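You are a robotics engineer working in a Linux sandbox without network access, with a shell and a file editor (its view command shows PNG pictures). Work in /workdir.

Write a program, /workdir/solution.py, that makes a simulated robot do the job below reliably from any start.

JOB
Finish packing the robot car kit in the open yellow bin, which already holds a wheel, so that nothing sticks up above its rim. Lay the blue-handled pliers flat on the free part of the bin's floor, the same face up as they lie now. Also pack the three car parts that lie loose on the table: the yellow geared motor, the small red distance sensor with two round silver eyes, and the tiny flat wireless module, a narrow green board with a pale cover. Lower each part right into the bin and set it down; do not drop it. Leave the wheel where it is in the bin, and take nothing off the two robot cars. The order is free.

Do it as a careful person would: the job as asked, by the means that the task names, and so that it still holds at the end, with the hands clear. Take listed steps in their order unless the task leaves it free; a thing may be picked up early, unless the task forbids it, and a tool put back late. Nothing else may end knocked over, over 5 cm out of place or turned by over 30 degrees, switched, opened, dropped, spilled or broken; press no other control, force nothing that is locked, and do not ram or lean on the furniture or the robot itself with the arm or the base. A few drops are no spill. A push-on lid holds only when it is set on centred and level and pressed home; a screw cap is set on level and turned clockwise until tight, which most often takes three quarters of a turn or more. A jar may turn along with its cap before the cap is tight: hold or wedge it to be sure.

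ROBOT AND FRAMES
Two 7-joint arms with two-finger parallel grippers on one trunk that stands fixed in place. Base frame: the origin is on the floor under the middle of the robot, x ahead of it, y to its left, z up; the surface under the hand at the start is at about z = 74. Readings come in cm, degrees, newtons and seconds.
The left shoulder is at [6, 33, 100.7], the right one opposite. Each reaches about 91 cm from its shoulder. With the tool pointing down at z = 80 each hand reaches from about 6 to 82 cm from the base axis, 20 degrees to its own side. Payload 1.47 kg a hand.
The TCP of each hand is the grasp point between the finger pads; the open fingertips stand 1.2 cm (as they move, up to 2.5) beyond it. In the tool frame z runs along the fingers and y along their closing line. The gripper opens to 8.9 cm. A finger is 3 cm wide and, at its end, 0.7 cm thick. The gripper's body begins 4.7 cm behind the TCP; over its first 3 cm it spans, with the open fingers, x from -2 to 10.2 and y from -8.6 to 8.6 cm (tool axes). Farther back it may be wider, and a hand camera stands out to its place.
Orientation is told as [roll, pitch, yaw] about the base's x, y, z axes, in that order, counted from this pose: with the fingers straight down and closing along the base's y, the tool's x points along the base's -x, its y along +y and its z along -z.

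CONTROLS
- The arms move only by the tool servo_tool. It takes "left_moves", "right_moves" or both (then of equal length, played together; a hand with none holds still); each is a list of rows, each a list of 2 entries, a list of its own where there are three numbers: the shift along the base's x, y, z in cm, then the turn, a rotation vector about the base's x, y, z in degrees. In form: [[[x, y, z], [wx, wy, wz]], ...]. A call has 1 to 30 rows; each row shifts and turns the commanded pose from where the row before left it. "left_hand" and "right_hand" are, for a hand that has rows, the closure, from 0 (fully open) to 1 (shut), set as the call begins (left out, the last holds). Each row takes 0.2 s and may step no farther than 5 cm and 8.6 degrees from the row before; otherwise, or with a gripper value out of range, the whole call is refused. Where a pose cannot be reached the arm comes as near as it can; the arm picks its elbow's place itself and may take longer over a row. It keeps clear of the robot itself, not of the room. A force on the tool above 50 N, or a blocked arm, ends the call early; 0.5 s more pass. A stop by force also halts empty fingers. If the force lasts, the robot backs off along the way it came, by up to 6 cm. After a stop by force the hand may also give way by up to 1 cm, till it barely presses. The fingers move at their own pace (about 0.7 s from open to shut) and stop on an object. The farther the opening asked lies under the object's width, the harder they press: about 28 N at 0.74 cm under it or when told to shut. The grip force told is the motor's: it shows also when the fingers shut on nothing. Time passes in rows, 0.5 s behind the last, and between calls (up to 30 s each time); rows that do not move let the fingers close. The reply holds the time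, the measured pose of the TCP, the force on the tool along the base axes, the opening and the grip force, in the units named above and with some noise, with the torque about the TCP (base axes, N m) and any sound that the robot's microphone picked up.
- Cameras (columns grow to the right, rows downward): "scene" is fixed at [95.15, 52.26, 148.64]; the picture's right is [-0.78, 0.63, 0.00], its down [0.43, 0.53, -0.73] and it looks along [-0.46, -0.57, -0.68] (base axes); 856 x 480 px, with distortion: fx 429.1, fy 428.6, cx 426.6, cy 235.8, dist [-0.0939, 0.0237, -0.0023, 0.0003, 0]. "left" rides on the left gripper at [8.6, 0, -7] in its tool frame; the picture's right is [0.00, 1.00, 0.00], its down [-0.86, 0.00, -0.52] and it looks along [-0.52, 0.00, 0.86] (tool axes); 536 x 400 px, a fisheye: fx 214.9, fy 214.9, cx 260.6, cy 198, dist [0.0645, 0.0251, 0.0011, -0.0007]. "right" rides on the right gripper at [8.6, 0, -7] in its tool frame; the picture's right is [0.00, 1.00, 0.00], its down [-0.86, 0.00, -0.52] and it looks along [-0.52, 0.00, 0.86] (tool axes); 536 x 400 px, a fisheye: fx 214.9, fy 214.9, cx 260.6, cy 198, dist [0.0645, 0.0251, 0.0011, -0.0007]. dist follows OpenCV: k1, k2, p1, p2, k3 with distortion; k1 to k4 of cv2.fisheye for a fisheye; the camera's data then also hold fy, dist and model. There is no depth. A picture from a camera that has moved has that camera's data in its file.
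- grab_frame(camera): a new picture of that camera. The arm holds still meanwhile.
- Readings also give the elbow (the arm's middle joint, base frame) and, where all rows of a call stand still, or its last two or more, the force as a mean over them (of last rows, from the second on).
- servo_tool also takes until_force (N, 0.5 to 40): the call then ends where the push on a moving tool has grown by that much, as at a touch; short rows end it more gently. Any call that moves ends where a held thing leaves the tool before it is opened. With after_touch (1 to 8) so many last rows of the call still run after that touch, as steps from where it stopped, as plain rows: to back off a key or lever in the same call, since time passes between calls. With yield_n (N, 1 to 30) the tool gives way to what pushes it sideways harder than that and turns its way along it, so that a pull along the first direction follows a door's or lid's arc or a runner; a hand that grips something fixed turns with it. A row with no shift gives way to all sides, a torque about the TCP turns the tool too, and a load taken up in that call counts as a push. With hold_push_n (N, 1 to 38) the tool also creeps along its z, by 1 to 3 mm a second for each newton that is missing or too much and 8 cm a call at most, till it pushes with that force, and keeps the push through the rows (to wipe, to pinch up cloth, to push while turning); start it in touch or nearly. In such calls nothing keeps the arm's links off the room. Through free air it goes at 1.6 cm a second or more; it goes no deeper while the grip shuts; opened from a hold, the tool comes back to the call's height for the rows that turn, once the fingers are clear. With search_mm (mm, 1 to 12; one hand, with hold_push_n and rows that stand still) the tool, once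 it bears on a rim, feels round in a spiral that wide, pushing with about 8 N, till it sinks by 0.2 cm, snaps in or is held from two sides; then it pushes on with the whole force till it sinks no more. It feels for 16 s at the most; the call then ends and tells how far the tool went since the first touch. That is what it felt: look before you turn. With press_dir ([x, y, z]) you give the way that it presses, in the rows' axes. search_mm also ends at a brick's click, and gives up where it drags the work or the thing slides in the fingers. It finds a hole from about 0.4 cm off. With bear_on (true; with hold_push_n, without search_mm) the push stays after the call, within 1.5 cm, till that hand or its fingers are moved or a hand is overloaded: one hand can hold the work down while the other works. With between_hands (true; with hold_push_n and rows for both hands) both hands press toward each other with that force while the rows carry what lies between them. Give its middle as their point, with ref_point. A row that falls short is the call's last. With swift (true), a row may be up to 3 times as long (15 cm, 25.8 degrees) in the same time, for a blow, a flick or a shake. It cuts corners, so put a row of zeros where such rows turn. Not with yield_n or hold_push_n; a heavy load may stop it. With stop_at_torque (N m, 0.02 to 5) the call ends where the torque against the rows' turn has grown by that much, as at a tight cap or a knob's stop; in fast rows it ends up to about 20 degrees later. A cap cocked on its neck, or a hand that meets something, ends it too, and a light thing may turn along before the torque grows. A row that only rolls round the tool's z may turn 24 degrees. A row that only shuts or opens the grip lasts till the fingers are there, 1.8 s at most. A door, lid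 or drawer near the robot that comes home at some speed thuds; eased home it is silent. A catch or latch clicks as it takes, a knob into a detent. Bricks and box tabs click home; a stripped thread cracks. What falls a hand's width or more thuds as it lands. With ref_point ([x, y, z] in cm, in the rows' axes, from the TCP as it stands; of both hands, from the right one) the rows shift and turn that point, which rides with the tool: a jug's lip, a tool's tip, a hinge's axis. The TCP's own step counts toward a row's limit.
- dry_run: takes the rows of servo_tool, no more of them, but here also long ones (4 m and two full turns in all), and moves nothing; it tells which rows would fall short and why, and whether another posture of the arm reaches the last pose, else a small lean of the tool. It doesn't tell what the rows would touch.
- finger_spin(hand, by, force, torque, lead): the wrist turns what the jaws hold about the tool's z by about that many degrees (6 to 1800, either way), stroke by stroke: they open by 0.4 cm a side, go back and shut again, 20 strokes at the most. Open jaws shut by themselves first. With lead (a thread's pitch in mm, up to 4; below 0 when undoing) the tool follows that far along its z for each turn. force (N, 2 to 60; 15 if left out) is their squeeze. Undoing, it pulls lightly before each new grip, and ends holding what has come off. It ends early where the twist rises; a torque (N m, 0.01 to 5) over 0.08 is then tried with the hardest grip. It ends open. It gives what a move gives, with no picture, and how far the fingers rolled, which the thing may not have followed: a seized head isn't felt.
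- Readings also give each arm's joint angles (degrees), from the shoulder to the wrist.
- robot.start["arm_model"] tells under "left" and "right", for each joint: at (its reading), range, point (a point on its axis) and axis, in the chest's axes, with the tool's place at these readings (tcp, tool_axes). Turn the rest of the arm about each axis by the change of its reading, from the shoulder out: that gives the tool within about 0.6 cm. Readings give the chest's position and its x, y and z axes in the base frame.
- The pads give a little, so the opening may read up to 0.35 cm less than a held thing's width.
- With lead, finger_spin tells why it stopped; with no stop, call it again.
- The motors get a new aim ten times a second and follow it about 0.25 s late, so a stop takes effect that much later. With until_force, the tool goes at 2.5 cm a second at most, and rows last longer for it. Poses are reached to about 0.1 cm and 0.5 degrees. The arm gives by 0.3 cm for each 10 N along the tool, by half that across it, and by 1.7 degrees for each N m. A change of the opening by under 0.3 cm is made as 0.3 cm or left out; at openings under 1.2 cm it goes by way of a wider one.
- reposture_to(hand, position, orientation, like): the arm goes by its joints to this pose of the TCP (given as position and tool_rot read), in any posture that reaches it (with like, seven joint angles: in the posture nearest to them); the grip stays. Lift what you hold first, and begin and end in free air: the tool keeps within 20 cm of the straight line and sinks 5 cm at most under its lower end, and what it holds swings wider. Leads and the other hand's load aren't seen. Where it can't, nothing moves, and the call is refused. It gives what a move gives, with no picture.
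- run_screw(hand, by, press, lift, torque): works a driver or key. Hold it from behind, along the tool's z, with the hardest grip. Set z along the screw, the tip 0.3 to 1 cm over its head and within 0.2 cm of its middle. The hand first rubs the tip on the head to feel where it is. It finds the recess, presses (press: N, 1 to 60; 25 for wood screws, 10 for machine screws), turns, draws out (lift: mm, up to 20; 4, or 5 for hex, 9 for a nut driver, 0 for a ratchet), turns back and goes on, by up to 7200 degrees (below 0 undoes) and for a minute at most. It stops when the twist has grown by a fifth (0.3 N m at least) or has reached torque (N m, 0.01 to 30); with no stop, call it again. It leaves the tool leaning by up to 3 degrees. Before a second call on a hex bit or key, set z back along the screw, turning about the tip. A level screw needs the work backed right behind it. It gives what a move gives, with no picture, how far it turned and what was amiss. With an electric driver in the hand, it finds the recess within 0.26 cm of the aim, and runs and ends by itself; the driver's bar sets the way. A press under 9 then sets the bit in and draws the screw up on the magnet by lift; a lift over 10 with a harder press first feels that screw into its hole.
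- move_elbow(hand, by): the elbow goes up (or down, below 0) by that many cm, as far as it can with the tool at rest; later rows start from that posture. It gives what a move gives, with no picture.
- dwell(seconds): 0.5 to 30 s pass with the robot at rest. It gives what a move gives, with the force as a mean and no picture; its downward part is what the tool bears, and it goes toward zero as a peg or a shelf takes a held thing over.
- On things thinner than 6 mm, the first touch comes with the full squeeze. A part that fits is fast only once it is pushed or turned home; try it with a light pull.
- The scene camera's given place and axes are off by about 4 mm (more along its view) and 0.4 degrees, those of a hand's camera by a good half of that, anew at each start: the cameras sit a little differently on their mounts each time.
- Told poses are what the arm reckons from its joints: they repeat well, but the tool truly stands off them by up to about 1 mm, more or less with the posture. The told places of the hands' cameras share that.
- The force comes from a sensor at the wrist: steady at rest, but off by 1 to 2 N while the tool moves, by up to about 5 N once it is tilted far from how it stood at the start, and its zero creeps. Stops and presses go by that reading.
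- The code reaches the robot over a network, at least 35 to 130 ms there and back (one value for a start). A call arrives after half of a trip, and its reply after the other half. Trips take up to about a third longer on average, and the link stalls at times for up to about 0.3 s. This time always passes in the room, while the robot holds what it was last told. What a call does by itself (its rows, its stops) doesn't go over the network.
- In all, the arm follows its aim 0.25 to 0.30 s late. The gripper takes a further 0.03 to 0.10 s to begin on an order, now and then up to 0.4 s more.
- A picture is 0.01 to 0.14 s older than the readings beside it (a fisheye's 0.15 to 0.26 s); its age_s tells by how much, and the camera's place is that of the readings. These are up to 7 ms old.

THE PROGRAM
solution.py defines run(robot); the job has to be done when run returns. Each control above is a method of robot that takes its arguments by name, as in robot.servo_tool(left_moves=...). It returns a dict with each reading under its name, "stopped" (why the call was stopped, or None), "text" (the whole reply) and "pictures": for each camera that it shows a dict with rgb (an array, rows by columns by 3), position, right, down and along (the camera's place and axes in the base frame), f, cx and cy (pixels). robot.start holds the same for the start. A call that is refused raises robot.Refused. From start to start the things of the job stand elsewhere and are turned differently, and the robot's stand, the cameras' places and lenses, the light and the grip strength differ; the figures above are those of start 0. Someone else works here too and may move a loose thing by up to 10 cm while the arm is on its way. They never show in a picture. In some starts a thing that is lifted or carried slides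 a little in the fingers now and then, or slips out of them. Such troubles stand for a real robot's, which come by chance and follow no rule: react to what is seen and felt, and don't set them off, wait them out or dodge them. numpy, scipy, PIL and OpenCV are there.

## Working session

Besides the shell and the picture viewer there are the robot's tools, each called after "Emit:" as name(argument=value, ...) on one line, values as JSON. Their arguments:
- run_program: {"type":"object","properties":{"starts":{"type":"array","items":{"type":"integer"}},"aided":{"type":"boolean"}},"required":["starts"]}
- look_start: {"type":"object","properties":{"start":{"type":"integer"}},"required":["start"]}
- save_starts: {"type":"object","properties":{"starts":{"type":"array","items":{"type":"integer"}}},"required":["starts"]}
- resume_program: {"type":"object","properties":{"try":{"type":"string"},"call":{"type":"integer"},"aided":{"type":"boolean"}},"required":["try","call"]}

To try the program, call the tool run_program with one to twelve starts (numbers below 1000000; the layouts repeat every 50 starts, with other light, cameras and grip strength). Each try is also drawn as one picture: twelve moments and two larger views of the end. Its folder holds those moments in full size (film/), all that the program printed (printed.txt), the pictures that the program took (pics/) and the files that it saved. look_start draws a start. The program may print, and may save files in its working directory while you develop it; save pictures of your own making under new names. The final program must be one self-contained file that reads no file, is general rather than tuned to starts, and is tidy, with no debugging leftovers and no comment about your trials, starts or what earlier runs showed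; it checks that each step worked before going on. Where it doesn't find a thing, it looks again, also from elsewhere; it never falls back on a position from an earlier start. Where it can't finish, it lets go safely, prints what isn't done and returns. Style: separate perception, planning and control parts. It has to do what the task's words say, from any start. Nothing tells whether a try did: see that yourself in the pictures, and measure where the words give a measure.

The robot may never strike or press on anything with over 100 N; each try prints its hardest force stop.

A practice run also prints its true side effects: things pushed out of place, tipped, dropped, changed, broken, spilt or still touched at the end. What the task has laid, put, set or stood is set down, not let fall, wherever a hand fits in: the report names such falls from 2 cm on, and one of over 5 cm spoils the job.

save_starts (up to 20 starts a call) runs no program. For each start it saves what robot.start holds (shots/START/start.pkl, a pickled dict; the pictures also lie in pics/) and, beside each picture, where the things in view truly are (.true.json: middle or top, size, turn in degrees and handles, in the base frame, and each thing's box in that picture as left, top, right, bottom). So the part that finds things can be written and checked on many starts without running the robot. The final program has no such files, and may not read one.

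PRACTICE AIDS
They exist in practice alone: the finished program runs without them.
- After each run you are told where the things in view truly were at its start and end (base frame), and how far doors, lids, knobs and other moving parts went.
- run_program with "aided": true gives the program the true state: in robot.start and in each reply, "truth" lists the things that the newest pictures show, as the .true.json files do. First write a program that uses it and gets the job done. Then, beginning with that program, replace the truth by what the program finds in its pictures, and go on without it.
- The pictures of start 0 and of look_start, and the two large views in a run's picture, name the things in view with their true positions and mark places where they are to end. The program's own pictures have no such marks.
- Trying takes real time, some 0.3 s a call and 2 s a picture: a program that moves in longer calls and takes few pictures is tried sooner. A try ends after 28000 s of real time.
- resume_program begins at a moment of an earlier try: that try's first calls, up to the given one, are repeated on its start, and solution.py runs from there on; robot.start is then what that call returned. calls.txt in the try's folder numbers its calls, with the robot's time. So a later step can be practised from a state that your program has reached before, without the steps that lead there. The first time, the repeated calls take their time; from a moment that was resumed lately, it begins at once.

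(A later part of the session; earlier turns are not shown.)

```bash
cd /workdir && sed -n 335,385p src/h_control.py; cat src/d_match.py
```

```text
            views += self.look_over(arm)
            if self.note(self.sightings(kind, views), kind.sure):
                return
        views += self.look_under()
        likely = []
        for sighting in self.sightings(kind, views, in_shade=True):
            if self.note([sighting], kind.sure):
                return
            if len(likely) < 3 and all(np.linalg.norm(sighting.pose.position - place) > 5 for place in likely):
                likely.append(sighting.pose.position)
        for place in likely:
            views += itertools.islice(self.look_past(place), 3)
        if not self.note(self.sightings(kind, views, in_shade=True), 0.95 * kind.sure):
            raise DeadEnd("it is not to be seen")

    def watch(self, place):
        """A function that tells how far the clutter about a place has been pushed since the start."""
        robot = self.team.link.robot
        watch = Watch(robot.start["pictures"]["scene"], self.scene, place)
        return lambda: watch.shift(robot.grab_frame(camera="scene")["pictures"]["scene"])

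    @staticmethod
    def look_at_load(arm):
        """A view of the held thing, and where that should be. Pliers that hang open would catch on things."""
        view, carried, free_side = arm.look(), arm.load.sighting(arm.pose), arm.load.site.free_side
        if free_side and not alike(handle_pose(view, carried.pose, free_side[1]), carried.pose, np.inf, 10.0):
            raise Setback("they have swung open")
        return view, carried

    def measure_load(self, arm):
        """Correct the place of the held thing in the fingers from a picture over the table."""
        view, carried = self.look_at_load(arm)
        found = self.matchers[carried.kind].refine([view], carried.pose)
        if found.score > self.SEEN:
            arm.load = replace(arm.load, held=arm.pose.inverse() @ found.pose)

    def measure_over_bin(self, arm):
        """Measure the bin afresh from just above it, and the held thing too if it has clearly slid."""
        view, carried = self.look_at_load(arm)
        bin_pose = refit_bin(view, self.scene.bin_pose, carried)
        if bin_pose is None:
            raise Setback("the bin is not where it was")
        self.scene.bin_pose = bin_pose
        found = self.bin_matchers[carried.kind].refine([view], carried.pose)
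        slide = found.pose.position - carried.pose.position
        if found.score > 0.65 and np.linalg.norm(slide) > 0.9:
            arm.load = replace(arm.load, held=arm.pose.inverse() @ carried.pose.shifted(slide))

    def see_in_bin(self, kind, views):
        """Enter where in the bin the views show a thing; tells whether they do."""
        scene = self.scene

def ramp(value, low, high):
    return np.clip((value - low) / (high - low), 0.0, 1.0)


def likeness(name, colour):
    """How well colours (light, red minus green, blue minus green; logs, relative to the ground) fit a name."""
    light, red, blue = colour[..., 0], colour[..., 1], colour[..., 2]
    if name == "blue":
        return ramp(blue - red, 0.12, 0.55) * ramp(blue, 0.05, 0.2)
    if name == "yellow":
        return ramp(-blue, 0.3, 1.1) * ramp(red, 0.6, 0.4)
    if name == "red":
        return ramp(red, 0.08, 0.45) * ramp(blue, -0.45, -0.2)
    if name == "green":
        return ramp(-red, 0.04, 0.35) * ramp(blue, 0.05, -0.08) * ramp(light, 0.0, -0.3)
    grey = ramp(np.maximum(np.abs(red), np.abs(blue)), 0.45, 0.12)
    if name == "dark":
        return ramp(light, -0.1, -0.7) * (0.3 + 0.7 * grey)
    if name == "metal":
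        return grey
    if name == "white":
        return grey * ramp(light, -0.2, 0.2)
    return grey * ramp(light, -0.6, -0.1)


@dataclass
class Sighting:
    """Where a thing is and how well the pictures bear that out; a score of 0 stands for a mere guess."""
    kind: Kind
    pose: Pose
    score: float


class Matcher:
    """Finds one kind of thing on the table by laying its outline, as each camera would see it, over the pictures."""
    LEVEL = TABLE_Z
    WITNESSES = 2
    WEIGHTS = {"rim": 2.0, "halo": 0.7, "metal": 0.7}

    def __init__(self, kind):
        self.kind = kind
        self.outlines = {}

    def layers(self, view):
        return view.layers

    def fit(self, name, colour, bare):
        """How well colours, and whether they are the bare table's, suit the part of the outline with that name."""
        if name == "halo":
            return 0.12 + 0.88 * bare
        if name == "rim":
            return (1 - likeness(self.kind.mark.colour, colour)) * likeness("pale", colour)
        return likeness(name, colour) * (1 - 0.9 * bare)

    def credit(self, parts):
        """A factor on the score, from the colours at all parts of the outline together."""
        return 1.0

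    def outline(self, direction):
        """The points seen along a direction in the thing's frame, by colour, with a rim and a halo around them."""
        key = tuple(np.round(6 * direction / np.linalg.norm(direction)).astype(int))
        if key not in self.outlines:
            self.outlines[key] = self.cast(np.array(key) / np.linalg.norm(key) + [1e-4, 2e-4, 3e-4])
        return self.outlines[key]

    def cast(self, direction):
        kind = self.kind
        first = np.array([1.0, 0, 0]) - direction * direction[0]
        first /= np.linalg.norm(first)
        plane = np.array([first, np.cross(direction, first)])
        spans = np.abs(kind.points(20.0) @ plane.T).max(0) + 1.8
        across = [steps(-span, span, kind.grain) for span in spans]
        origins = lattice(*across) @ plane
        depths = []
        for part in kind.blocks:
            start, run = part.pose.inverse().apply(origins), direction @ part.pose.axes
            ends = np.array([(-part.half - start) / run, (part.half - start) / run])
            enter, leave = ends.min(0).max(1), ends.max(0).min(1)
            depths.append(np.where(enter < leave, enter, np.inf))
        depth = np.min(depths, axis=0)
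        colours = np.array([part.colour for part in kind.blocks])[np.argmin(depths, axis=0)]
        hit = np.isfinite(depth)
        missed = ~hit.reshape(len(across[0]), -1)
        apart, nearest = ndimage.distance_transform_edt(missed, kind.grain, return_indices=True)
        apart, depth = apart.ravel(), depth.reshape(apart.shape)[tuple(nearest)].ravel()
        surface = origins + depth[:, None] * direction
        groups = {"rim": surface[~hit & (apart < 3.1 * kind.grain)],
                  "halo": surface[(apart > 1.3) & (apart < 1.7)][::3]}
        groups.update({name: surface[hit & (colours == name)] for name in sorted(set(colours[hit]))})
        return {name: points for name, points in groups.items() if len(points) > 3}

    def scores(self, view, poses, thinning=1):
        """The fit (0 to 1) of nearly alike poses in one view, and the share of the thing that is in sight."""
        groups = self.outline((poses[0].position - view.pose.position) @ poses[0].axes)
        groups = {name: points[::thinning if len(points) > 12 * thinning else 1] for name, points in groups.items()}
        points = np.vstack(list(groups.values())) @ np.array([pose.axes.T for pose in poses])
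        values = sample(self.layers(view), view.pixels(points + np.array([pose.position for pose in poses])[:, None]))
        ends = np.cumsum([len(group) for group in groups.values()])
        parts = dict(zip(groups, np.split(values, ends[:-1], axis=1)))
        grey = (parts["rim"][..., 3] > 0.99) * (likeness("metal", parts["rim"]) + 0.01) + 1e-6
        ground = np.average(parts["rim"][..., 0], axis=1, weights=grey)
        total = np.full(len(poses), 0.0 if self.kind.mark.colour in groups else -3.0)
        weights = [self.WEIGHTS.get(name, 1.0) for name in parts]
        for (name, part), weight in zip(parts.items(), weights):
            fit = self.fit(name, part[..., :3] - np.outer(ground, [1, 0, 0])[:, None], np.maximum(part[..., 3] - 1, 0))
            seen = part[..., 3] > 0.99
            total += weight * np.log(((fit * seen).sum(1) + 0.3) / (seen.sum(1) + 1.0))
        in_sight = (values[:, ends[1]:, 3] > 0.99).mean(1)
        return np.exp(total / sum(weights)) * ramp(in_sight, 0.1, 0.55) * self.credit(parts), in_sight

    def seeds(self, view):
        """Where patches like the thing's mark are seen."""
        mark = self.kind.mark
        mask = (self.fit(mark.colour, self.layers(view), 0.0) > 0.45) & view.visible & (view.rays[..., 2] < -0.3)
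        count, labels, stats, _ = cv2.connectedComponentsWithStats(mask.astype(np.uint8))
        if count < 2:
            return []
        places = view.ground(mask, self.LEVEL - TABLE_Z - self.kind.points(20.0)[:, 2].min())
        sizes = stats[1:, cv2.CC_STAT_AREA]
        middles = np.array([np.bincount(labels[mask], axis)[1:] for axis in places.T]).T / sizes[:, None]
        ranges = np.linalg.norm(middles - view.pose.position, axis=1)
        areas = sizes * (ranges / view.camera.focal[0]) ** 2
        return middles[(areas > mark.area[0]) & (areas < mark.area[1]) & (ranges < 48) & (sizes > 5)]

    def guess(self, view, seed):
        """The best coarse pose in each way of lying that puts the thing's mark on the seed."""
        kind = self.kind
        shifts = lattice(*[np.array([-2.5, 0, 2.5]) * kind.grain] * 2, [0])
        found = []
        for roll in kind.rolls:
            level = kind.resting(0, 0, 0, roll, self.LEVEL)
            best = (0.0, None)
            for yaw in range(0, 360, 10 if kind is PLIERS else 20):
                axes = turn(yaw) @ level.axes
                poses = [Pose((seed - axes @ key + shift) * [1, 1, 0] + level.position, axes)
                         for key in self.kind.mark.points for shift in shifts]
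                scores = self.scores(view, poses, thinning=5)[0]
                if scores.max() > best[0]:
                    best = (scores.max(), poses[int(np.argmax(scores))])
            found.append(Sighting(kind, best[1], best[0]))
        return found

    def best_views(self, views, pose):
        """The views that bear a pose out best, among those that have it in sight."""
        rated = []
        for view in views:
            if np.linalg.norm(view.pose.position - pose.position) < 50:
                (score,), (seen,) = self.scores(view, [pose], thinning=2)
                if seen > 0.55:
                    rated.append((score * (0.7 + 0.3 * seen), view))
        return [view for _, view in sorted(rated, key=lambda item: -item[0])[:self.WITNESSES]]

    def refine(self, views, pose):
        """Shift and turn a pose on its level until it fits the views best."""
        moves = lattice([0, -1, 1], [0, -1, 1], [0, -1, 1])
        swing = np.degrees(1.5 / self.kind.points(20.0)[:, 0].max())
        for step in (0.3, 0.15, 0.07, 0.03):
            for _ in range(6):
                poses = [Pose(pose.position + [x, y, 0], turn(swing * yaw) @ pose.axes) for x, y, yaw in moves * step]
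                scores = np.mean([self.scores(view, poses)[0] for view in views], axis=0)
                pose = poses[int(np.argmax(scores))]
                if np.argmax(scores) == 0:
                    break
        return Sighting(self.kind, pose, float(scores.max()))

    def search(self, views, allowed, hints=()):
        """Sightings at allowed places, best first. Hinted poses are tried even where the thing's mark does not show."""
        guesses = [guess for view in views for seed in self.seeds(view) if allowed(seed)
                   for guess in self.guess(view, seed) if guess.score > 0.3]
        guesses += [Sighting(self.kind, pose, 1.0) for pose in hints]
        found, tried = [], []
        for guess in sorted(guesses, key=lambda item: -item.score):
            if len(tried) >= 12 + len(hints) or any(alike(guess.pose, other) for other in tried):
                continue
            tried.append(guess.pose)
            chosen = self.best_views(views, guess.pose)
            if len(chosen) >= min(len(views), self.WITNESSES - 1):
                found.append(self.refine(chosen, guess.pose))
        return sorted(found, key=lambda item: -item.score)


def handle_pose(view, pliers, side):
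    """The pliers' pose swung about their hinge until the handle on that side lies where the view shows it."""
    def swung(swing):
        return pliers @ Pose(HINGE, turn(-side * swing)) @ Pose(-HINGE, np.eye(3))

    handle, swings = lattice(steps(-6.5, -1, 0.5), [2.0 * side], [0.4]), steps(-6, 36, 1)
    points = np.array([swung(swing).apply(handle) for swing in swings])
    fits = likeness("blue", sample(view.colour, view.pixels(points))).mean(1)
    swing = swings[fits >= 0.85 * fits.max()].mean()
    return swung(swing) if fits.max() > 0.4 and swing > 4 else pliers


class ModuleMatcher(Matcher):
    """The module may lie behind red wires, and spots on other boards look much like it."""

    def layers(self, view):
        return view.past_wires

    def credit(self, parts):
        """Each of its parts is in sight, its cover stands out from its dark end, and no more green lies around it."""
        if len(parts) < 5:
            return 0.0
        in_sight = np.min([(part[..., 3] > 0.99).mean(1) for part in parts.values()], axis=0)
        contrast = np.median(parts["white"][..., 0], axis=1) - np.percentile(parts["dark"][..., 0], 30, axis=1)
        around = np.hstack([parts["rim"], parts["halo"]])
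        green = ((around[..., 1] < -0.05) & (around[..., 2] < -0.03)).mean(1)
        return ramp(in_sight, -0.3, 0.4) * ramp(contrast, 0.05, 0.5) * ramp(green, 0.5, 0.1)


class ShadeMatcher(Matcher):
    """Suggests where the module may lie in deep shade: only its pattern of dark, pale and dark stands out there.

    Other things show that pattern too, so more views have to agree on a pose.
    """
    WITNESSES = 4

    def __init__(self):
        blocks = [replace(part, colour="pale" if part.colour == "white" else "dark") for part in MODULE.blocks]
        super().__init__(replace(MODULE, blocks=blocks, mark=Mark("dark", [(-1.35, 0, 0)], (0.4, 4.0))))

    def layers(self, view):
        return view.evenly_lit

    def hints(self, views, allowed):
        poses = [sighting.pose for sighting in self.search(views, allowed)[:4]]
        return poses + [Pose(pose.position, turn(180) @ pose.axes) for pose in poses]


class BinMatcher(Matcher):
    """Finds a thing on the bin's yellow floor. The motor's own yellow is only a little brighter and stronger."""
    LEVEL = TABLE_Z + FLOOR_HEIGHT
    WEIGHTS = {"rim": 1.5, "halo": 0.0, "yellow": 2.5}

    def layers(self, view):
        return view.evenly_lit

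    def fit(self, name, colour, bare):
        """In the bin's shade all colours are weaker, and those of small parts blur into yellow."""
        light, red, blue = colour[..., 0], colour[..., 1], colour[..., 2]
        if name == "rim":
            return ramp(-blue, 0.2, 0.5) * (ramp(-blue, 1.2, 0.9) if self.kind is MOTOR else 1)
        if name == "yellow":
            return ramp(-blue, 0.9, 1.2) * ramp(light, -0.2, 0.05)
        if name == "blue":
            return ramp(blue - red, -0.1, 0.3)
        if name == "green":
            return ramp(red, 0.08, -0.08) * ramp(blue, 0.0, -0.2)
        if name == "red":
            return ramp(red, 0.13, 0.25) * ramp(blue, -0.65, -0.4)
        if name == "dark":
            return ramp(light, 0.05, -0.3) * ramp(blue, -0.7, -0.4)
        grey = ramp(blue, -0.6, -0.3) * ramp(blue - red, 0.2, 0.05)
        return grey * ramp(light, -0.2 if name == "white" else -1.0, 0.0)
```

```bash
cd /workdir && sed -n 1,330p src/g_plan.py
```

```text
# ======================================================================================================
# Planning
# ======================================================================================================

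SAFE_Z = TABLE_Z + 26.0
STAND_OFF = 7.0
TIP_GAP = 0.1
LAST_DESCENT = 0.6
RELEASE_PLAY = 0.6
ARM_RADIUS = 6.0
REGRASP_COST = 2.0
LEVELS = (FLOOR_HEIGHT, 1.1, 2.2, 3.1)
CRADLE_ROLL = 22.0
NARROW_OPENING = 1.5
LEAST_ROOM = 0.25
EASY_REACHES = (58.0, 48.0)


def lowest(pose, points):
    return pose.apply(points)[:, 2].min()


def at_height(pose, points, height):
    """The pose raised or lowered so that the lowest of the points is at that height."""
    return pose.shifted(UP * (height - lowest(pose, points)))


def blend(start, end, spacing, extra_yaw=0.0):
    """Poses from start (left out) to end along a straight line, with the tool's angles changing evenly."""
    first = tool_angles(start.axes)
    change = wrap(tool_angles(end.axes) - first) + [extra_yaw, 0, 0]
    count = int(np.ceil(max(np.linalg.norm(end.position - start.position) / spacing, np.abs(change).sum() / 8.0, 1)))
    return [Pose(start.position + share * (end.position - start.position), tool_axes(*(first + share * change)))
            for share in np.arange(1, count + 1) / count]


def through(poses, spacing=3.0):
    return [pose for start, end in zip(poses, poses[1:]) if not alike(start, end, 0.05, 0.3)
            for pose in blend(start, end, spacing)]


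def clearance(obstacles, poses, points):
    return float(obstacles(np.array([pose.apply(points) for pose in poses])).min())


def reaches(kinematics, obstacles, pose):
    """Whether the arm gets to the pose with its forearm clear of everything."""
    joints = kinematics.solve(pose)
    if joints is None:
        return False
    links = polyline(kinematics.forward(joints)[1][3:], 4.0)
    return links[:, 2].min() > TABLE_Z + ARM_RADIUS + 1 and obstacles(links).min() > ARM_RADIUS


def way_up(kinematics, obstacles, pose, points, height):
    """A pose at that height which a straight, clear line from the given pose leads to, or None."""
    top = at_height(pose, points, max(height, lowest(pose, points)))
    home = bearing(kinematics.shoulder - pose.position)
    back = -pose.axes[:, 2] * (top.position[2] - pose.position[2]) / max(-pose.axes[2, 2], 0.3) * [1, 1, 0]
    shifts = [0 * back, 0.5 * back, back]
    shifts += [pull * heading(home + side) for pull in (2.5, 5, 10, 16, 24) for side in (0, 40, -40)]
    rooms = {}
    for share, enough in ((1.0, 1.5), (0.6, 0.7)):
        needed = np.clip(share * clearance(obstacles, [pose], points) - 0.3, 0.05, enough)
        for number, end in enumerate(map(top.shifted, shifts)):
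            if number not in rooms:
                rooms[number] = clearance(obstacles, blend(pose, end, 1.5), points)
            if rooms[number] > needed:
                if reaches(kinematics, obstacles, end):
                    return end
                rooms[number] = -np.inf
    return None


def viewpoint(kinematics, mount, place, tilts, height=SAFE_Z):
    """A pose with the hand that high and its camera over the place, or as near to it as the arm reaches."""
    outward = bearing(place - kinematics.shoulder)
    for pull, tilt in itertools.product((0, 3, 6, 9, 12, -4, -8), tilts):
        axes = tool_axes(outward + 180, tilt)
        pose = Pose(place - pull * heading(outward) - axes @ mount.position, axes)
        pose = at_height(pose, hand_points(FULL_OPENING), height)
        if kinematics.solve(pose.shifted(heading(outward))) is not None and kinematics.solve(pose) is not None:
            return pose
    return None


def low_viewpoint(kinematics, mount, obstacles, place):
    """A slanting pose as low over the place as there is room for, with a pose high above that leads to it; or None."""
    points = hand_points(NARROW_OPENING)
    for height in (4.0, 7.0, 11.0, 16.0):
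        pose = viewpoint(kinematics, mount, place, (45,), TABLE_Z + height)
        if pose is not None and clearance(obstacles, [pose], points) > 2.0 and reaches(kinematics, obstacles, pose):
            entry = way_up(kinematics, obstacles, pose, points, SAFE_Z)
            if entry is not None:
                return entry, pose
    return None


def open_sides(obstacles, place):
    """Places well apart on the robot's side of a place, those first from where a low camera sees it most freely."""
    def hidden(side):
        return np.maximum(0, 1.0 - obstacles(np.linspace(place, side + 17 * UP, 40))).sum()

    sides = [place - reach * heading(angle) for reach in (21, 14) for angle in range(-80, 81, 16)]
    chosen = []
    for side in sorted(sides, key=hidden):
        if all(np.linalg.norm(side - other) > 6.5 for other in chosen):
            chosen.append(side)
    return chosen


@dataclass
class Load:
    """A thing in the fingers: its pose in the tool frame, and its own axis that pointed up as it lay."""
    kind: Kind
    site: Site
    held: Pose
    width: float
    up: np.ndarray

    @property
    def points(self):
        return np.vstack([hand_points(round(self.width, 1)), self.held.apply(self.kind.points(0.9))])

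    def sighting(self, tool):
        return Sighting(self.kind, tool @ self.held, 0.0)

    def free_side_rise(self, tool):
        return np.degrees(np.arcsin((tool.axes @ self.held.axes @ self.site.free_side)[2]))

    def cradled(self, tool, rise=CRADLE_ROLL):
        """The tool rolled so that gravity draws the pliers shut."""
        if self.site.free_side is None:
            return tool
        length = np.cross(tool.axes @ self.held.axes @ self.site.free_side, UP)
        roll = length / np.linalg.norm(length) * (rise - self.free_side_rise(tool))
        return Pose(tool.position, Rotation.from_rotvec(roll, degrees=True).as_matrix() @ tool.axes)


@dataclass
class Grasp:
    """A way to pinch a thing: at which site, from which side and how the tool is turned there."""
    kind: Kind
    site: Site
    flip: int
    skew: float
    tilt: float
    lean: float
    play: float

    @property
    def opening(self):
        skew, height = np.radians(abs(self.skew)), np.ptp(self.kind.points(20.0)[:, 2]) + 0.2
        pad_length = min(3.0, 2 * height / max(abs(np.sin(np.radians(2 * self.tilt))), 0.01))
        return min(self.site.width / np.cos(skew) + pad_length * np.tan(skew) + 2 * self.play, FULL_OPENING)

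    def tool_pose(self, thing):
        """Fingertips just above the surface, with the low part of the pads about the site."""
        corners = thing.apply(self.kind.points(20.0))
        axes = tool_axes(bearing(thing.axes @ self.site.across) + 90 * self.flip + self.skew, self.tilt, self.lean)
        tip = tip_reach(self.site.width)
        pad = lattice(steps(-1.5, 1.5, 0.25), [0], steps(tip - 3, tip, 0.1)) @ axes.T
        middle = pad[pad[:, 2] - pad[:, 2].min() < np.ptp(corners[:, 2]) - 0.2].mean(0)
        tips = lattice([-1.5, 1.5], np.array([-1, 1]) * (self.opening / 2 + 0.7), [tip])
        return at_height(Pose(thing.apply(self.site.point) - middle, axes), tips, corners[:, 2].min() + TIP_GAP)

    def load(self, thing):
        """How the thing sits in the fingers once the pads have squared it up."""
        local = self.tool_pose(thing).inverse() @ thing
        point, across = local.apply(self.site.point), local.axes @ self.site.across
        if self.kind is not PLIERS:
            axes = Rotation.align_vectors([[0, np.sign(across[1]), 0]], [across])[0].as_matrix() @ local.axes
            local = Pose(point - axes @ self.site.point, axes)
        up = np.eye(3)[np.argmax(np.abs(thing.axes[2]))]
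        up = up * np.sign(thing.axes[2] @ up)
        return Load(self.kind, self.site, local.shifted([0, -point[1], 0]), self.site.width, up)

    def approach(self, thing):
        """The tool's poses along its fingers, from the stand-off down to where its last, vertical descent begins."""
        low = self.tool_pose(thing).shifted(UP * LAST_DESCENT)
        return [low.shifted(-low.axes[:, 2] * back) for back in steps(STAND_OFF, 0.0, 1.2)]

    def same_way(self, other):
        return self.site is other.site and self.flip == other.flip and abs(self.tilt - other.tilt) < 15

    def awkwardness(self):
        return (self.site.cost + (self.tilt / 25) ** 2 * 0.5 + abs(self.skew) / 20 + abs(self.lean) / 30
                + 0.6 * (1.0 - self.play) * (self.kind is not PLIERS))


def grasp_choices(kind, thing):
    """All ways to pinch a thing. Pads that meet it much aslant would squeeze it out."""
    for site in kind.sites:
        slant = np.degrees(np.arcsin(np.clip((thing.axes @ site.across)[2], -1, 1)))
        lengthwise = site.width > 3
        skews = (0,) if kind is PLIERS else (0, -10, 10, -18, 18) if lengthwise else (0, -15, 15, -30, 30, -42, 42)
        tilts = (0, -10, 10, -20, 20, -30, 30, 40, 48, 55, 61)
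        leans = (0,) if kind is MODULE or lengthwise else (0, -10, 10, -20, 20)
        plays = (0.55,) if kind is PLIERS else (1.0, 0.5)
        for flip, skew, tilt, lean, play in itertools.product((1, -1), skews, tilts, leans, plays):
            if abs(slant + flip * lean) < 28 and not (skew and lean) and tilt >= site.least_tilt:
                yield Grasp(kind, site, flip, skew, tilt, lean, play)


def grasp_room(grasp, thing, obstacles):
    """The least clearance of the hand on its way down to the grasp."""
    pose = grasp.tool_pose(thing)
    if lowest(pose, BODY_POINTS) < TABLE_Z + 0.8:
        return -1.0
    return clearance(obstacles, grasp.approach(thing) + [pose], hand_points(round(grasp.opening, 1)))


def crowding(room):
    return 2.4 * max(0.0, 1.2 - room) ** 2 + 0.25 * max(0.0, 3.0 - room)


class FloorPlan:
    """Finds where in the bin, and with the hand turned how, a held thing can be set down from above."""
    CELL = 0.25
    LOW = np.array([-24.0, -28.0, 0.0])
    HIGH = np.array([24.0, 28.0, 14.0])

    def __init__(self, scene, kind, slack=0.0):
        self.kind, self.slack = kind, slack
        axes = [steps(low, high, self.CELL) for low, high in zip(self.LOW, self.HIGH)]
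        places = lattice(axes[0], axes[1], [0]).reshape(len(axes[0]), -1, 3)
        fixed, packed = scene.prisms(places, kind)
        values = np.minimum(prism_distances(fixed, axes[2]), 1.6 * prism_distances(packed, axes[2]))
        self.values, self.strides = values.ravel(), np.array(values.strides) // values.itemsize
        self.mirror = np.array([1.0 if scene.wheel[0] >= 0 else -1.0, 1.0])
        self.last = all(other is kind or other in scene.packed for other in KINDS)
        self.shuffle = np.random.default_rng(0).permutation
        self.hand_spots = {}
        self.spots = lattice(steps(-6, 6, 0.25), steps(-10, 9, 0.25), [0])

    def cells(self, points):
        return np.round((points - self.LOW) / self.CELL).astype(int)

    def narrow(self, points, spots, room):
        """Those of the spots where points about the TCP stay clear, and by how much."""
        cells = self.shuffle(self.cells(points[points[:, 2] < self.HIGH[2]]) @ self.strides)
        shifts = np.round(spots / self.CELL).astype(int) @ self.strides
        for group in np.split(cells, [12, 48, 160]):
            if len(group) and len(spots):
                room = np.minimum(room, self.values[shifts[:, None] + group].min(1))
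                clear = room > 0.3 - 0.2 * self.slack
                spots, shifts, room = spots[clear], shifts[clear], room[clear]
        return spots, room

    def room_for_hand(self, opening, tilt, lean, level):
        """For each yaw that fits at all: its rotation, the spots and the clearance at each."""
        key = (opening, tilt, lean, level)
        if key not in self.hand_spots:
            hand = hand_points(opening)
            points = at_height(Pose(np.zeros(3), tool_axes(0, tilt, lean)), hand, level).apply(hand)
            fits = [(rotation, *self.narrow(points @ rotation.T, self.spots, np.inf))
                    for rotation in map(turn, range(0, 360, 10))]
            self.hand_spots[key] = [fit for fit in fits if len(fit[1])]
        return self.hand_spots[key]

    def hindrance(self, points, spots):
        """For each spot, how much a thing with these points about it is in the way of those still to come."""
        if self.last:
            return 0.0
        points, spots = points[:, :2] * self.mirror, spots[:, :2] * self.mirror
        middle = (points.min(0) + points.max(0)) / 2
        if self.kind is PLIERS:
            return 0.7 * np.maximum(0, spots[:, 0] + points[points[:, 1] < middle[1], 0].max() - self.kind.slot[0])
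        return np.abs(spots + middle - self.kind.slot) @ [0.3, 0.5]

    def options(self, load, level):
        """Tool poses at touch-down in the bin's frame with their costs, cheapest first."""
        thing, corners = load.held.apply(self.kind.points(0.9)), load.held.apply(self.kind.points(20.0))
        opening = round(min(load.width + RELEASE_PLAY, FULL_OPENING), 1)
        points, up = np.vstack([thing, hand_points(opening)]), load.held.axes @ load.up
        underside = corners - np.outer(corners @ up - (corners @ up).min(), up)
        found = []
        for tilt, lean in itertools.product(range(-20, 41, 5), range(-25, 26, 5)):
            pose = at_height(Pose(np.zeros(3), tool_axes(0, tilt, lean)), points, level)
            fall = pose.apply(underside)[:, 2].max() - level
            if fall > 1.5 + 0.3 * self.slack or (pose.axes @ up)[2] < np.cos(np.radians(22 + 4 * self.slack)):
                continue
            if load.site.free_side and load.free_side_rise(pose) < 8.0 - 2.0 * self.slack:
                continue
            for rotation, spots, room in self.room_for_hand(opening, tilt, lean, level):
                turned = Pose(np.zeros(3), rotation) @ pose
                spots, room = self.narrow(turned.apply(thing), spots, room)
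                if len(spots):
                    costs = (5.0 * np.maximum(0, 0.85 - room) ** 2 + 0.25 * np.maximum(0, 1.5 - room) + 0.4 * fall ** 2
                             + self.hindrance(turned.apply(corners), spots))
                    found.append((float(costs.min()), turned.shifted(spots[np.argmin(costs)])))
        return sorted(found, key=lambda item: item[0])


def over_bin(pose, points):
    return at_height(pose, points, TABLE_Z + RIM_HEIGHT + 2.5)


def first_reachable(kinematics, obstacles, bin_pose, options, points):
    for cost, pose in options[:40]:
        if all(reaches(kinematics, obstacles, step) for step in (bin_pose @ pose, over_bin(bin_pose @ pose, points))):
            return cost, pose
    return np.inf, None


@dataclass
class Plan:
    """Which hand takes a thing and how; without a target in the bin it first brings it out into the open."""
    hand: str
    grasp: Grasp
    entry: Pose
    target: Pose
    level: float
    cost: float
    strain: float


def clear_grasps(grasps, thing, obstacles, shunned):
    """Those of the grasps that leave the hand room, with their costs, cheapest first."""
    queue = [(grasp.awkwardness() + 1.5 * sum(map(grasp.same_way, shunned)), number, False, grasp)
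             for number, grasp in enumerate(grasps)]
    heapq.heapify(queue)
    while queue:
        cost, number, checked, grasp = heapq.heappop(queue)
        if checked:
            yield cost, grasp
        elif (room := grasp_room(grasp, thing, obstacles)) > LEAST_ROOM:
            heapq.heappush(queue, (cost + crowding(room), number, True, grasp))
```

```bash
cd /workdir && sed -n 330,650p src/g_plan.py
```

```text
def way_in(kinematics, obstacles, grasp, thing):
    """The high pose from which an arm comes down to a grasp, or None if it cannot get there and lift the thing."""
    tool, stand_off, load = grasp.tool_pose(thing), grasp.approach(thing)[0], grasp.load(thing)
    outward = heading(bearing(thing.position - kinematics.shoulder))
    if not all(reaches(kinematics, obstacles, pose) for pose in (tool.shifted(outward), stand_off)):
        return None
    if way_up(kinematics, obstacles, lift_off(obstacles, load, tool), load.points, SAFE_Z) is None:
        return None
    return way_up(kinematics, obstacles, stand_off, hand_points(round(grasp.opening, 1)), SAFE_Z)


def plain_set_down(floor, thing):
    """The level in the bin (its floor, if there is room) and the cost of setting down from a plain grasp."""
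    grasps = [grasp for grasp in grasp_choices(floor.kind, thing)
              if grasp.awkwardness() < 0.1 and grasp.tilt >= 0]
    for level in LEVELS:
        costs = [cost for grasp in grasps for cost, _ in floor.options(grasp.load(thing), level)[:1]]
        if costs:
            return level, min(costs)
    return FLOOR_HEIGHT, 5.0


def plan_pick(scene, sighting, arms, last_hand, shunned):
    """The cheapest clear and reachable grasp, counting what it leaves for setting the thing down."""
    kind, thing = sighting.kind, sighting.pose
    obstacles, floor = scene.obstacle_field(kind), FloorPlan(scene, kind)
    level, plain_cost = plain_set_down(floor, thing)
    best, options = None, {}
    for cost, grasp in clear_grasps(grasp_choices(kind, thing), thing, obstacles, shunned):
        if best is not None and (cost + plain_cost - 0.9 >= best.cost or len(options) >= 60):
            break
        key = (id(grasp.site), grasp.flip, grasp.tilt, grasp.lean)
        if key in options:
            continue
        load = grasp.load(thing)
        for hand, kinematics in arms.items():
            entry = way_in(kinematics, obstacles, grasp, thing)
            if entry is None:
                continue
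            if key not in options:
                options[key] = floor.options(load, level)
            place_cost, target = first_reachable(kinematics, obstacles, scene.bin_pose, options[key], load.points)
            if place_cost > plain_cost + REGRASP_COST:
                place_cost, target = plain_cost + REGRASP_COST, None
            stretch = np.linalg.norm((thing.position - kinematics.shoulder)[:2])
            total = cost + place_cost + 0.005 * stretch + 0.05 * (hand != last_hand)
            if best is None or total < best.cost:
                best = Plan(hand, grasp, entry, target, level, total, cost)
    return best


def plan_set_down(scene, kinematics, load, tool, level, shunned):
    """The best tool pose at touch-down in the bin's frame, rather one that turns the tool little, or None."""
    def bother(pose):
        return angle_between(pose.axes, axes) / 200 + sum(alike(pose, other, 2.0, 40.0) for other in shunned)

    axes = (scene.bin_pose.inverse() @ tool).axes
    options = [(cost + bother(pose), pose) for cost, pose in FloorPlan(scene, load.kind, 1.0).options(load, level)]
    options.sort(key=lambda item: item[0])
    return first_reachable(kinematics, scene.obstacle_field(), scene.bin_pose, options, load.points)[1]


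def lift_off(obstacles, load, tool):
    """Where to lift a load first: straight up or, where there is more room that way, back along the fingers."""
    def tightness(end):
        return sum(np.maximum(0, 1.5 - obstacles(pose.apply(load.points))).sum() for pose in blend(tool, end, 1.0))

    ends = [tool.shifted(5.0 * (1 - share) * UP - share * STAND_OFF * tool.axes[:, 2]) for share in (0.0, 0.5, 1.0)]
    return min(ends, key=tightness)


def crossings(shoulder, load, start, end):
    """Ways between two poses at one height: direct, or turning the upright tool at either end or within easy reach."""
    def upright(place, pose):
        tool = load.cradled(Pose(place, tool_axes(tool_angles(pose.axes)[0])))
        return at_height(tool, load.points, lowest(start, load.points))

    outward = heading(bearing((start.position + end.position) / 2 - shoulder))
    hubs = [end.position, start.position] + [shoulder + reach * outward for reach in EASY_REACHES]
    legs = [(load.cradled(start), load.cradled(end)), (start, load.cradled(end))]
    legs += [(upright(place, start), upright(place, end)) for place in hubs]
    for first, last in legs:
        short = wrap(tool_angles(last.axes)[0] - tool_angles(first.axes)[0])
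        for extra_yaw in (0.0, -360.0 * np.sign(short)):
            yield through([start, first]) + blend(first, last, 3.0, extra_yaw) + through([last, end])


def plan_carry(scene, kinematics, load, tool, joints, goal):
    """Closely spaced poses on the lowest clear way to the goal, rather one with room for a load that sags; or None."""
    obstacles, points = scene.obstacle_field(), load.points
    least = max(lowest(goal, points), min(lowest(tool, points), SAFE_Z))
    for needed, height in itertools.product((4.0, 1.5), steps(least, max(least, SAFE_Z), 3.0)):
        start, end = (way_up(kinematics, obstacles, pose, points, height) for pose in (tool, goal))
        if start is None or end is None:
            continue
        for crossing in crossings(kinematics.shoulder, load, start, end):
            poses = through([tool, start]) + crossing + through([end, goal])
            if clearance(obstacles, crossing, points) > needed and kinematics.tracks(joints, poses):
                return poses
    return None


def headroom(obstacles):
    """How far each place on the table lies outside (or inside) the obstacles; a hand needs more room higher up."""
    room = np.minimum(obstacles.values[:, :, 12:].min(2) / 1.6, obstacles.values.min(2))
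    room = room - ndimage.distance_transform_edt(room <= 0, obstacles.cell)
    return Field(obstacles.origin, obstacles.cell, room[..., None])


def open_place(scene, kinematics, load, tools, suits=None):
    """A pose near one of the tool's, and turned like it, that sets the load down in the open; or None.

    The tool's poses are in order of preference. `suits` may tell whether a pose of the thing will do.
    """
    obstacles, clutter, points = scene.obstacle_field(), scene.clutter, load.points
    margin = ndimage.distance_transform_edt(clutter.table) * clutter.CELL
    room = np.minimum(headroom(obstacles).values[..., 0], margin)[::3, ::3].ravel()
    places, room = lattice(clutter.axes[0][::3], clutter.axes[1][::3], [0.0])[room > 3], room[room > 3]
    stretch = np.linalg.norm((places - kinematics.shoulder)[:, :2], axis=1)
    costs = np.maximum(0, 6.5 - room) ** 2 + 0.5 * np.maximum(0, stretch - 66) + 0.5 * np.maximum(0, 40 - stretch)
    options = []
    for rank, tool in enumerate(load.cradled(tool, 10.0) for tool in tools):
        shifts = places - (tool @ load.held).position * [1, 1, 0]
        poses = map(at_height(tool, points, TABLE_Z).shifted, shifts)
        options += zip(costs + 0.1 * np.linalg.norm(shifts, axis=1) + rank, poses)
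    for _, pose in sorted(options, key=lambda item: item[0]):
        if (clearance(obstacles, [pose], points) > 1.5 and reaches(kinematics, obstacles, pose)
                and (suits is None or suits(pose @ load.held))):
            return pose
    return None


@dataclass
class Stroke:
    """A move of the pliers' jaws that rakes a thing out from under the clutter's edge.

    The jaws go in along their length on a course, from `run_up` before the thing, and at the end draw back by
    `run_out`. Each kind of stroke gives the thing's `track` and the `pliers_poses`.
    """
    thing: Sighting
    course: float
    length: int
    run_up: float = field(default=0.0, init=False)
    run_out: float = field(default=0.0, init=False)

    def tool_poses(self, load):
        return [pose @ load.held.inverse() for pose in self.pliers_poses(self.ROLL * load.site.free_side[1])]

    def same_way(self, other):
        return (type(self) is type(other) and abs(self.course - other.course) < 20
                and alike(self.thing.pose, other.thing.pose, 2.5, ANY_ANGLE))


@dataclass
class Sweep(Stroke):
    """The jaws go in beside the thing and push it across, swinging like a wiper.

    They meet it at `contact` ahead of the pliers' middle.
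    """
    side: int
    contact: float
    swing: float

    GAP = 1.55
    PITCH = 8.0
    ROLL = 8.0
    CLEAR_BEHIND = -3.0

    def frames(self):
        """Level frames on the table under the jaws while they go across, a centimetre apart."""
        pose, across = self.thing.pose, self.side * heading(self.course + 90)
        beside = (pose.apply(self.thing.kind.points(20.0)) @ across).max() - pose.position @ across + self.GAP
        frames = [flat_pose(*(pose.position + beside * across)[:2], self.course)]
        for course in self.course - self.side * self.swing * np.linspace(0, 1, self.length + 1)[1:]:
            frames.append(Pose(frames[-1].position + heading(course - 90 * self.side), turn(course)))
        return frames

    def track(self):
        return [frame @ self.frames[0].inverse() @ self.thing.pose for frame in self.frames]

    def pliers_poses(self, roll=0.0):
        first, last = self.frames[0], self.frames[-1]
        aside = last.shifted(self.side * last.axes[:, 1])
        going = [first.shifted(-back * first.axes[:, 0]) for back in steps(self.run_up, 0, 1.0)[:-1]] + self.frames
        leaving = [aside.shifted(-back * last.axes[:, 0]) for back in steps(0, self.run_out, 1.5)]
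        axes = turn(0, self.PITCH, roll)
        offset = at_height(Pose(-self.contact * axes[:, 0], axes), PLIERS.points(20.0), 0.0)
        return [frame @ offset for frame in going + leaving]

    def awkwardness(self):
        return 2.0 * (self.contact - 5.2) + 0.01 * self.swing


@dataclass
class Pull(Stroke):
    """The jaws go in over a flat thing and dip behind it; their sloping underside draws it back by its far edge."""
    pitch: float

    OVERREACH = 1.8
    NOD = 5.0
    NOD_POINT = np.array([-0.5, 0.0, 0.0])
    ROLL = 12.0
    CLEAR_BEHIND = -5.0

    def track(self):
        return [self.thing.pose.shifted(-back * heading(self.course)) for back in range(self.length + 1)]

    def pliers_poses(self, roll=0.0):
        def drawn_back(pose, distances):
            return [pose.shifted(-distance * along) for distance in distances]

        thing, along = self.thing.pose, heading(self.course)
        offsets = self.thing.kind.points(0.3) @ thing.axes.T @ turn(self.course)
        behind = offsets[np.abs(offsets[:, 1]) < 0.6, 0].max() + self.OVERREACH
        corners, axes = PLIERS.points(20.0), turn(self.course, self.pitch, roll)
        middle = thing.position + behind * along - corners[:, 0].max() * axes[:, 0]
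        dipped = at_height(Pose(middle, axes), corners, TABLE_Z)
        axes = turn(self.course, self.pitch - self.NOD, roll)
        raised = Pose(dipped.apply(self.NOD_POINT) - axes @ self.NOD_POINT, axes)
        going = drawn_back(dipped, [self.run_up]) + drawn_back(raised, steps(self.run_up, 0, 1.0))
        pulling = drawn_back(dipped, range(self.length + 1))
        return going + pulling + drawn_back(raised, self.length + steps(0, self.run_out, 1.5))

    def awkwardness(self):
        return 0.1 * (14 - self.pitch)


def stroke_choices(sighting):
    for course, length, side in itertools.product(range(-90, 91, 10), (6, 9, 12, 15), (1, -1)):
        for contact, swing in itertools.product((5.2, 6.2), (0, 20, 40, 60)):
            if swing <= 5 * length:
                yield Sweep(sighting, course, length, side, contact, swing)
    if sighting.pose.apply(sighting.kind.points(20.0))[:, 2].max() < TABLE_Z + 0.8:
        for course, length, pitch in itertools.product(range(-90, 91, 5), (9, 12, 15, 18), (8, 14)):
            yield Pull(sighting, course, length, pitch)


def way_out(obstacles, pliers):
    """How far the pliers have to draw back along their length until their front half is free to rise, or None."""
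    points, along = PLIERS.points(1.0), heading(bearing(pliers.axes[:, 0]))
    raised = np.vstack([pliers.apply(points[points[:, 0] > -3]) + UP * height for height in steps(0, 6, 1.5)])
    return next((back for back in range(6, 20) if obstacles(raised - back * along).min() > 1.5), None)


def intrusion(obstacles, room, poses, points):
    """About how much room that may be taken (in cubic cm) the points go through.

    It counts the more, the deeper it lies in the clutter, and the higher: close to the table it is mostly mere shade.
    """
    swept = np.vstack([pose.apply(points) for pose in poses])
    cells = 0.5 * np.unique(np.round(swept[obstacles(swept) < LEAST_ROOM] / 0.5), axis=0)
    if not len(cells):
        return 0.0
    weights = 0.5 + (np.minimum(room(cells), 0) / 4) ** 4 + 6.0 * np.clip(cells[:, 2] - TABLE_Z - 1.5, 0, 1)
    return weights.sum() / 8


def rated_strokes(scene, sighting, tried):
    """Strokes with their costs, cheapest first: they keep out of the clutter and leave the thing in the open."""
    obstacles = scene.obstacle_field(sighting.kind, PLIERS)
    room, points = headroom(obstacles), PLIERS.points()
    rated = []
    for stroke in stroke_choices(sighting):
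        rooms = room(np.array([pose.position for pose in stroke.track]))
        if rooms[-1] < max(rooms[0], 0) + 1.0:
            continue
        pliers = stroke.pliers_poses()
        stroke.run_up, stroke.run_out = way_out(obstacles, pliers[0]), way_out(obstacles, pliers[-1])
        if stroke.run_up is None or stroke.run_out is None:
            continue
        pliers = stroke.pliers_poses()
        if clearance(obstacles, pliers[::2], points[points[:, 0] < stroke.CLEAR_BEHIND]) > LEAST_ROOM:
            cost = (0.1 * intrusion(obstacles, room, pliers, points)
                    + 0.2 * intrusion(obstacles, room, stroke.track, sighting.kind.points())
                    + 1.5 * (rooms[0] - rooms.min()) + 0.2 * max(0.0, 6.0 - rooms[-1]) ** 2
                    + stroke.awkwardness() + 0.1 * stroke.length + 0.15 * stroke.track[-1].position[0]
                    + 8.0 * sum(map(stroke.same_way, tried)))
            rated.append((cost, stroke))
    return sorted(rated, key=lambda item: item[0])


def rake_picks(scene, arms, shunned):
    """Picks of the pliers far back on a handle. Those without an entry have no room where the pliers lie now."""
    pliers, obstacles = scene.loose[PLIERS].pose, scene.obstacle_field(PLIERS)
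    grasps = [grasp for grasp in grasp_choices(PLIERS, pliers) if grasp.site.point[0] < -3 and not grasp.lean]
    costs = {id(grasp): cost for cost, grasp in clear_grasps(grasps, pliers, obstacles, shunned)}
    for grasp, (hand, kinematics) in itertools.product(grasps, arms.items()):
        entry = way_in(kinematics, obstacles, grasp, pliers) if id(grasp) in costs else None
        cost = costs[id(grasp)] if entry else grasp.awkwardness() + 2 * REGRASP_COST
        yield Plan(hand, grasp, entry, None, FLOOR_HEIGHT, cost, cost)


def plan_rake(scene, sighting, arms, shunned, tried):
    """A pick of the pliers and a stroke to make with them, or two Nones.

    As a last resort the hand may graze the clutter's fringe.
    """
    obstacles = scene.obstacle_field(sighting.kind, PLIERS)
    picks = [(pick, pick.grasp.load(scene.loose[PLIERS].pose)) for pick in rake_picks(scene, arms, shunned)]
    best, least, depths = (None, None), np.inf, headroom(obstacles)
    for (stroke_cost, stroke), (pick, load) in itertools.product(rated_strokes(scene, sighting, tried), picks):
        if stroke_cost + pick.cost >= least:
            continue
        kinematics, tools, hand = arms[pick.hand], stroke.tool_poses(load), hand_points(round(load.width, 1))
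        room = clearance(obstacles, tools, hand)
        graze = intrusion(obstacles, depths, tools, hand) if room < LEAST_ROOM else 0.0
        cost = stroke_cost + pick.cost + 2 * crowding(room) + 15 * (room < 0.7) + 0.2 * graze
        if (graze < 35 and cost < least and all(reaches(kinematics, obstacles, tool) for tool in tools[::4])
                and kinematics.tracks(kinematics.solve(tools[0]), tools)
                and all(way_up(kinematics, obstacles, tool.shifted(UP * 2), load.points, SAFE_Z)
                        for tool in (tools[0], tools[-1]))):
            best, least = (pick, stroke), cost
    return best
```

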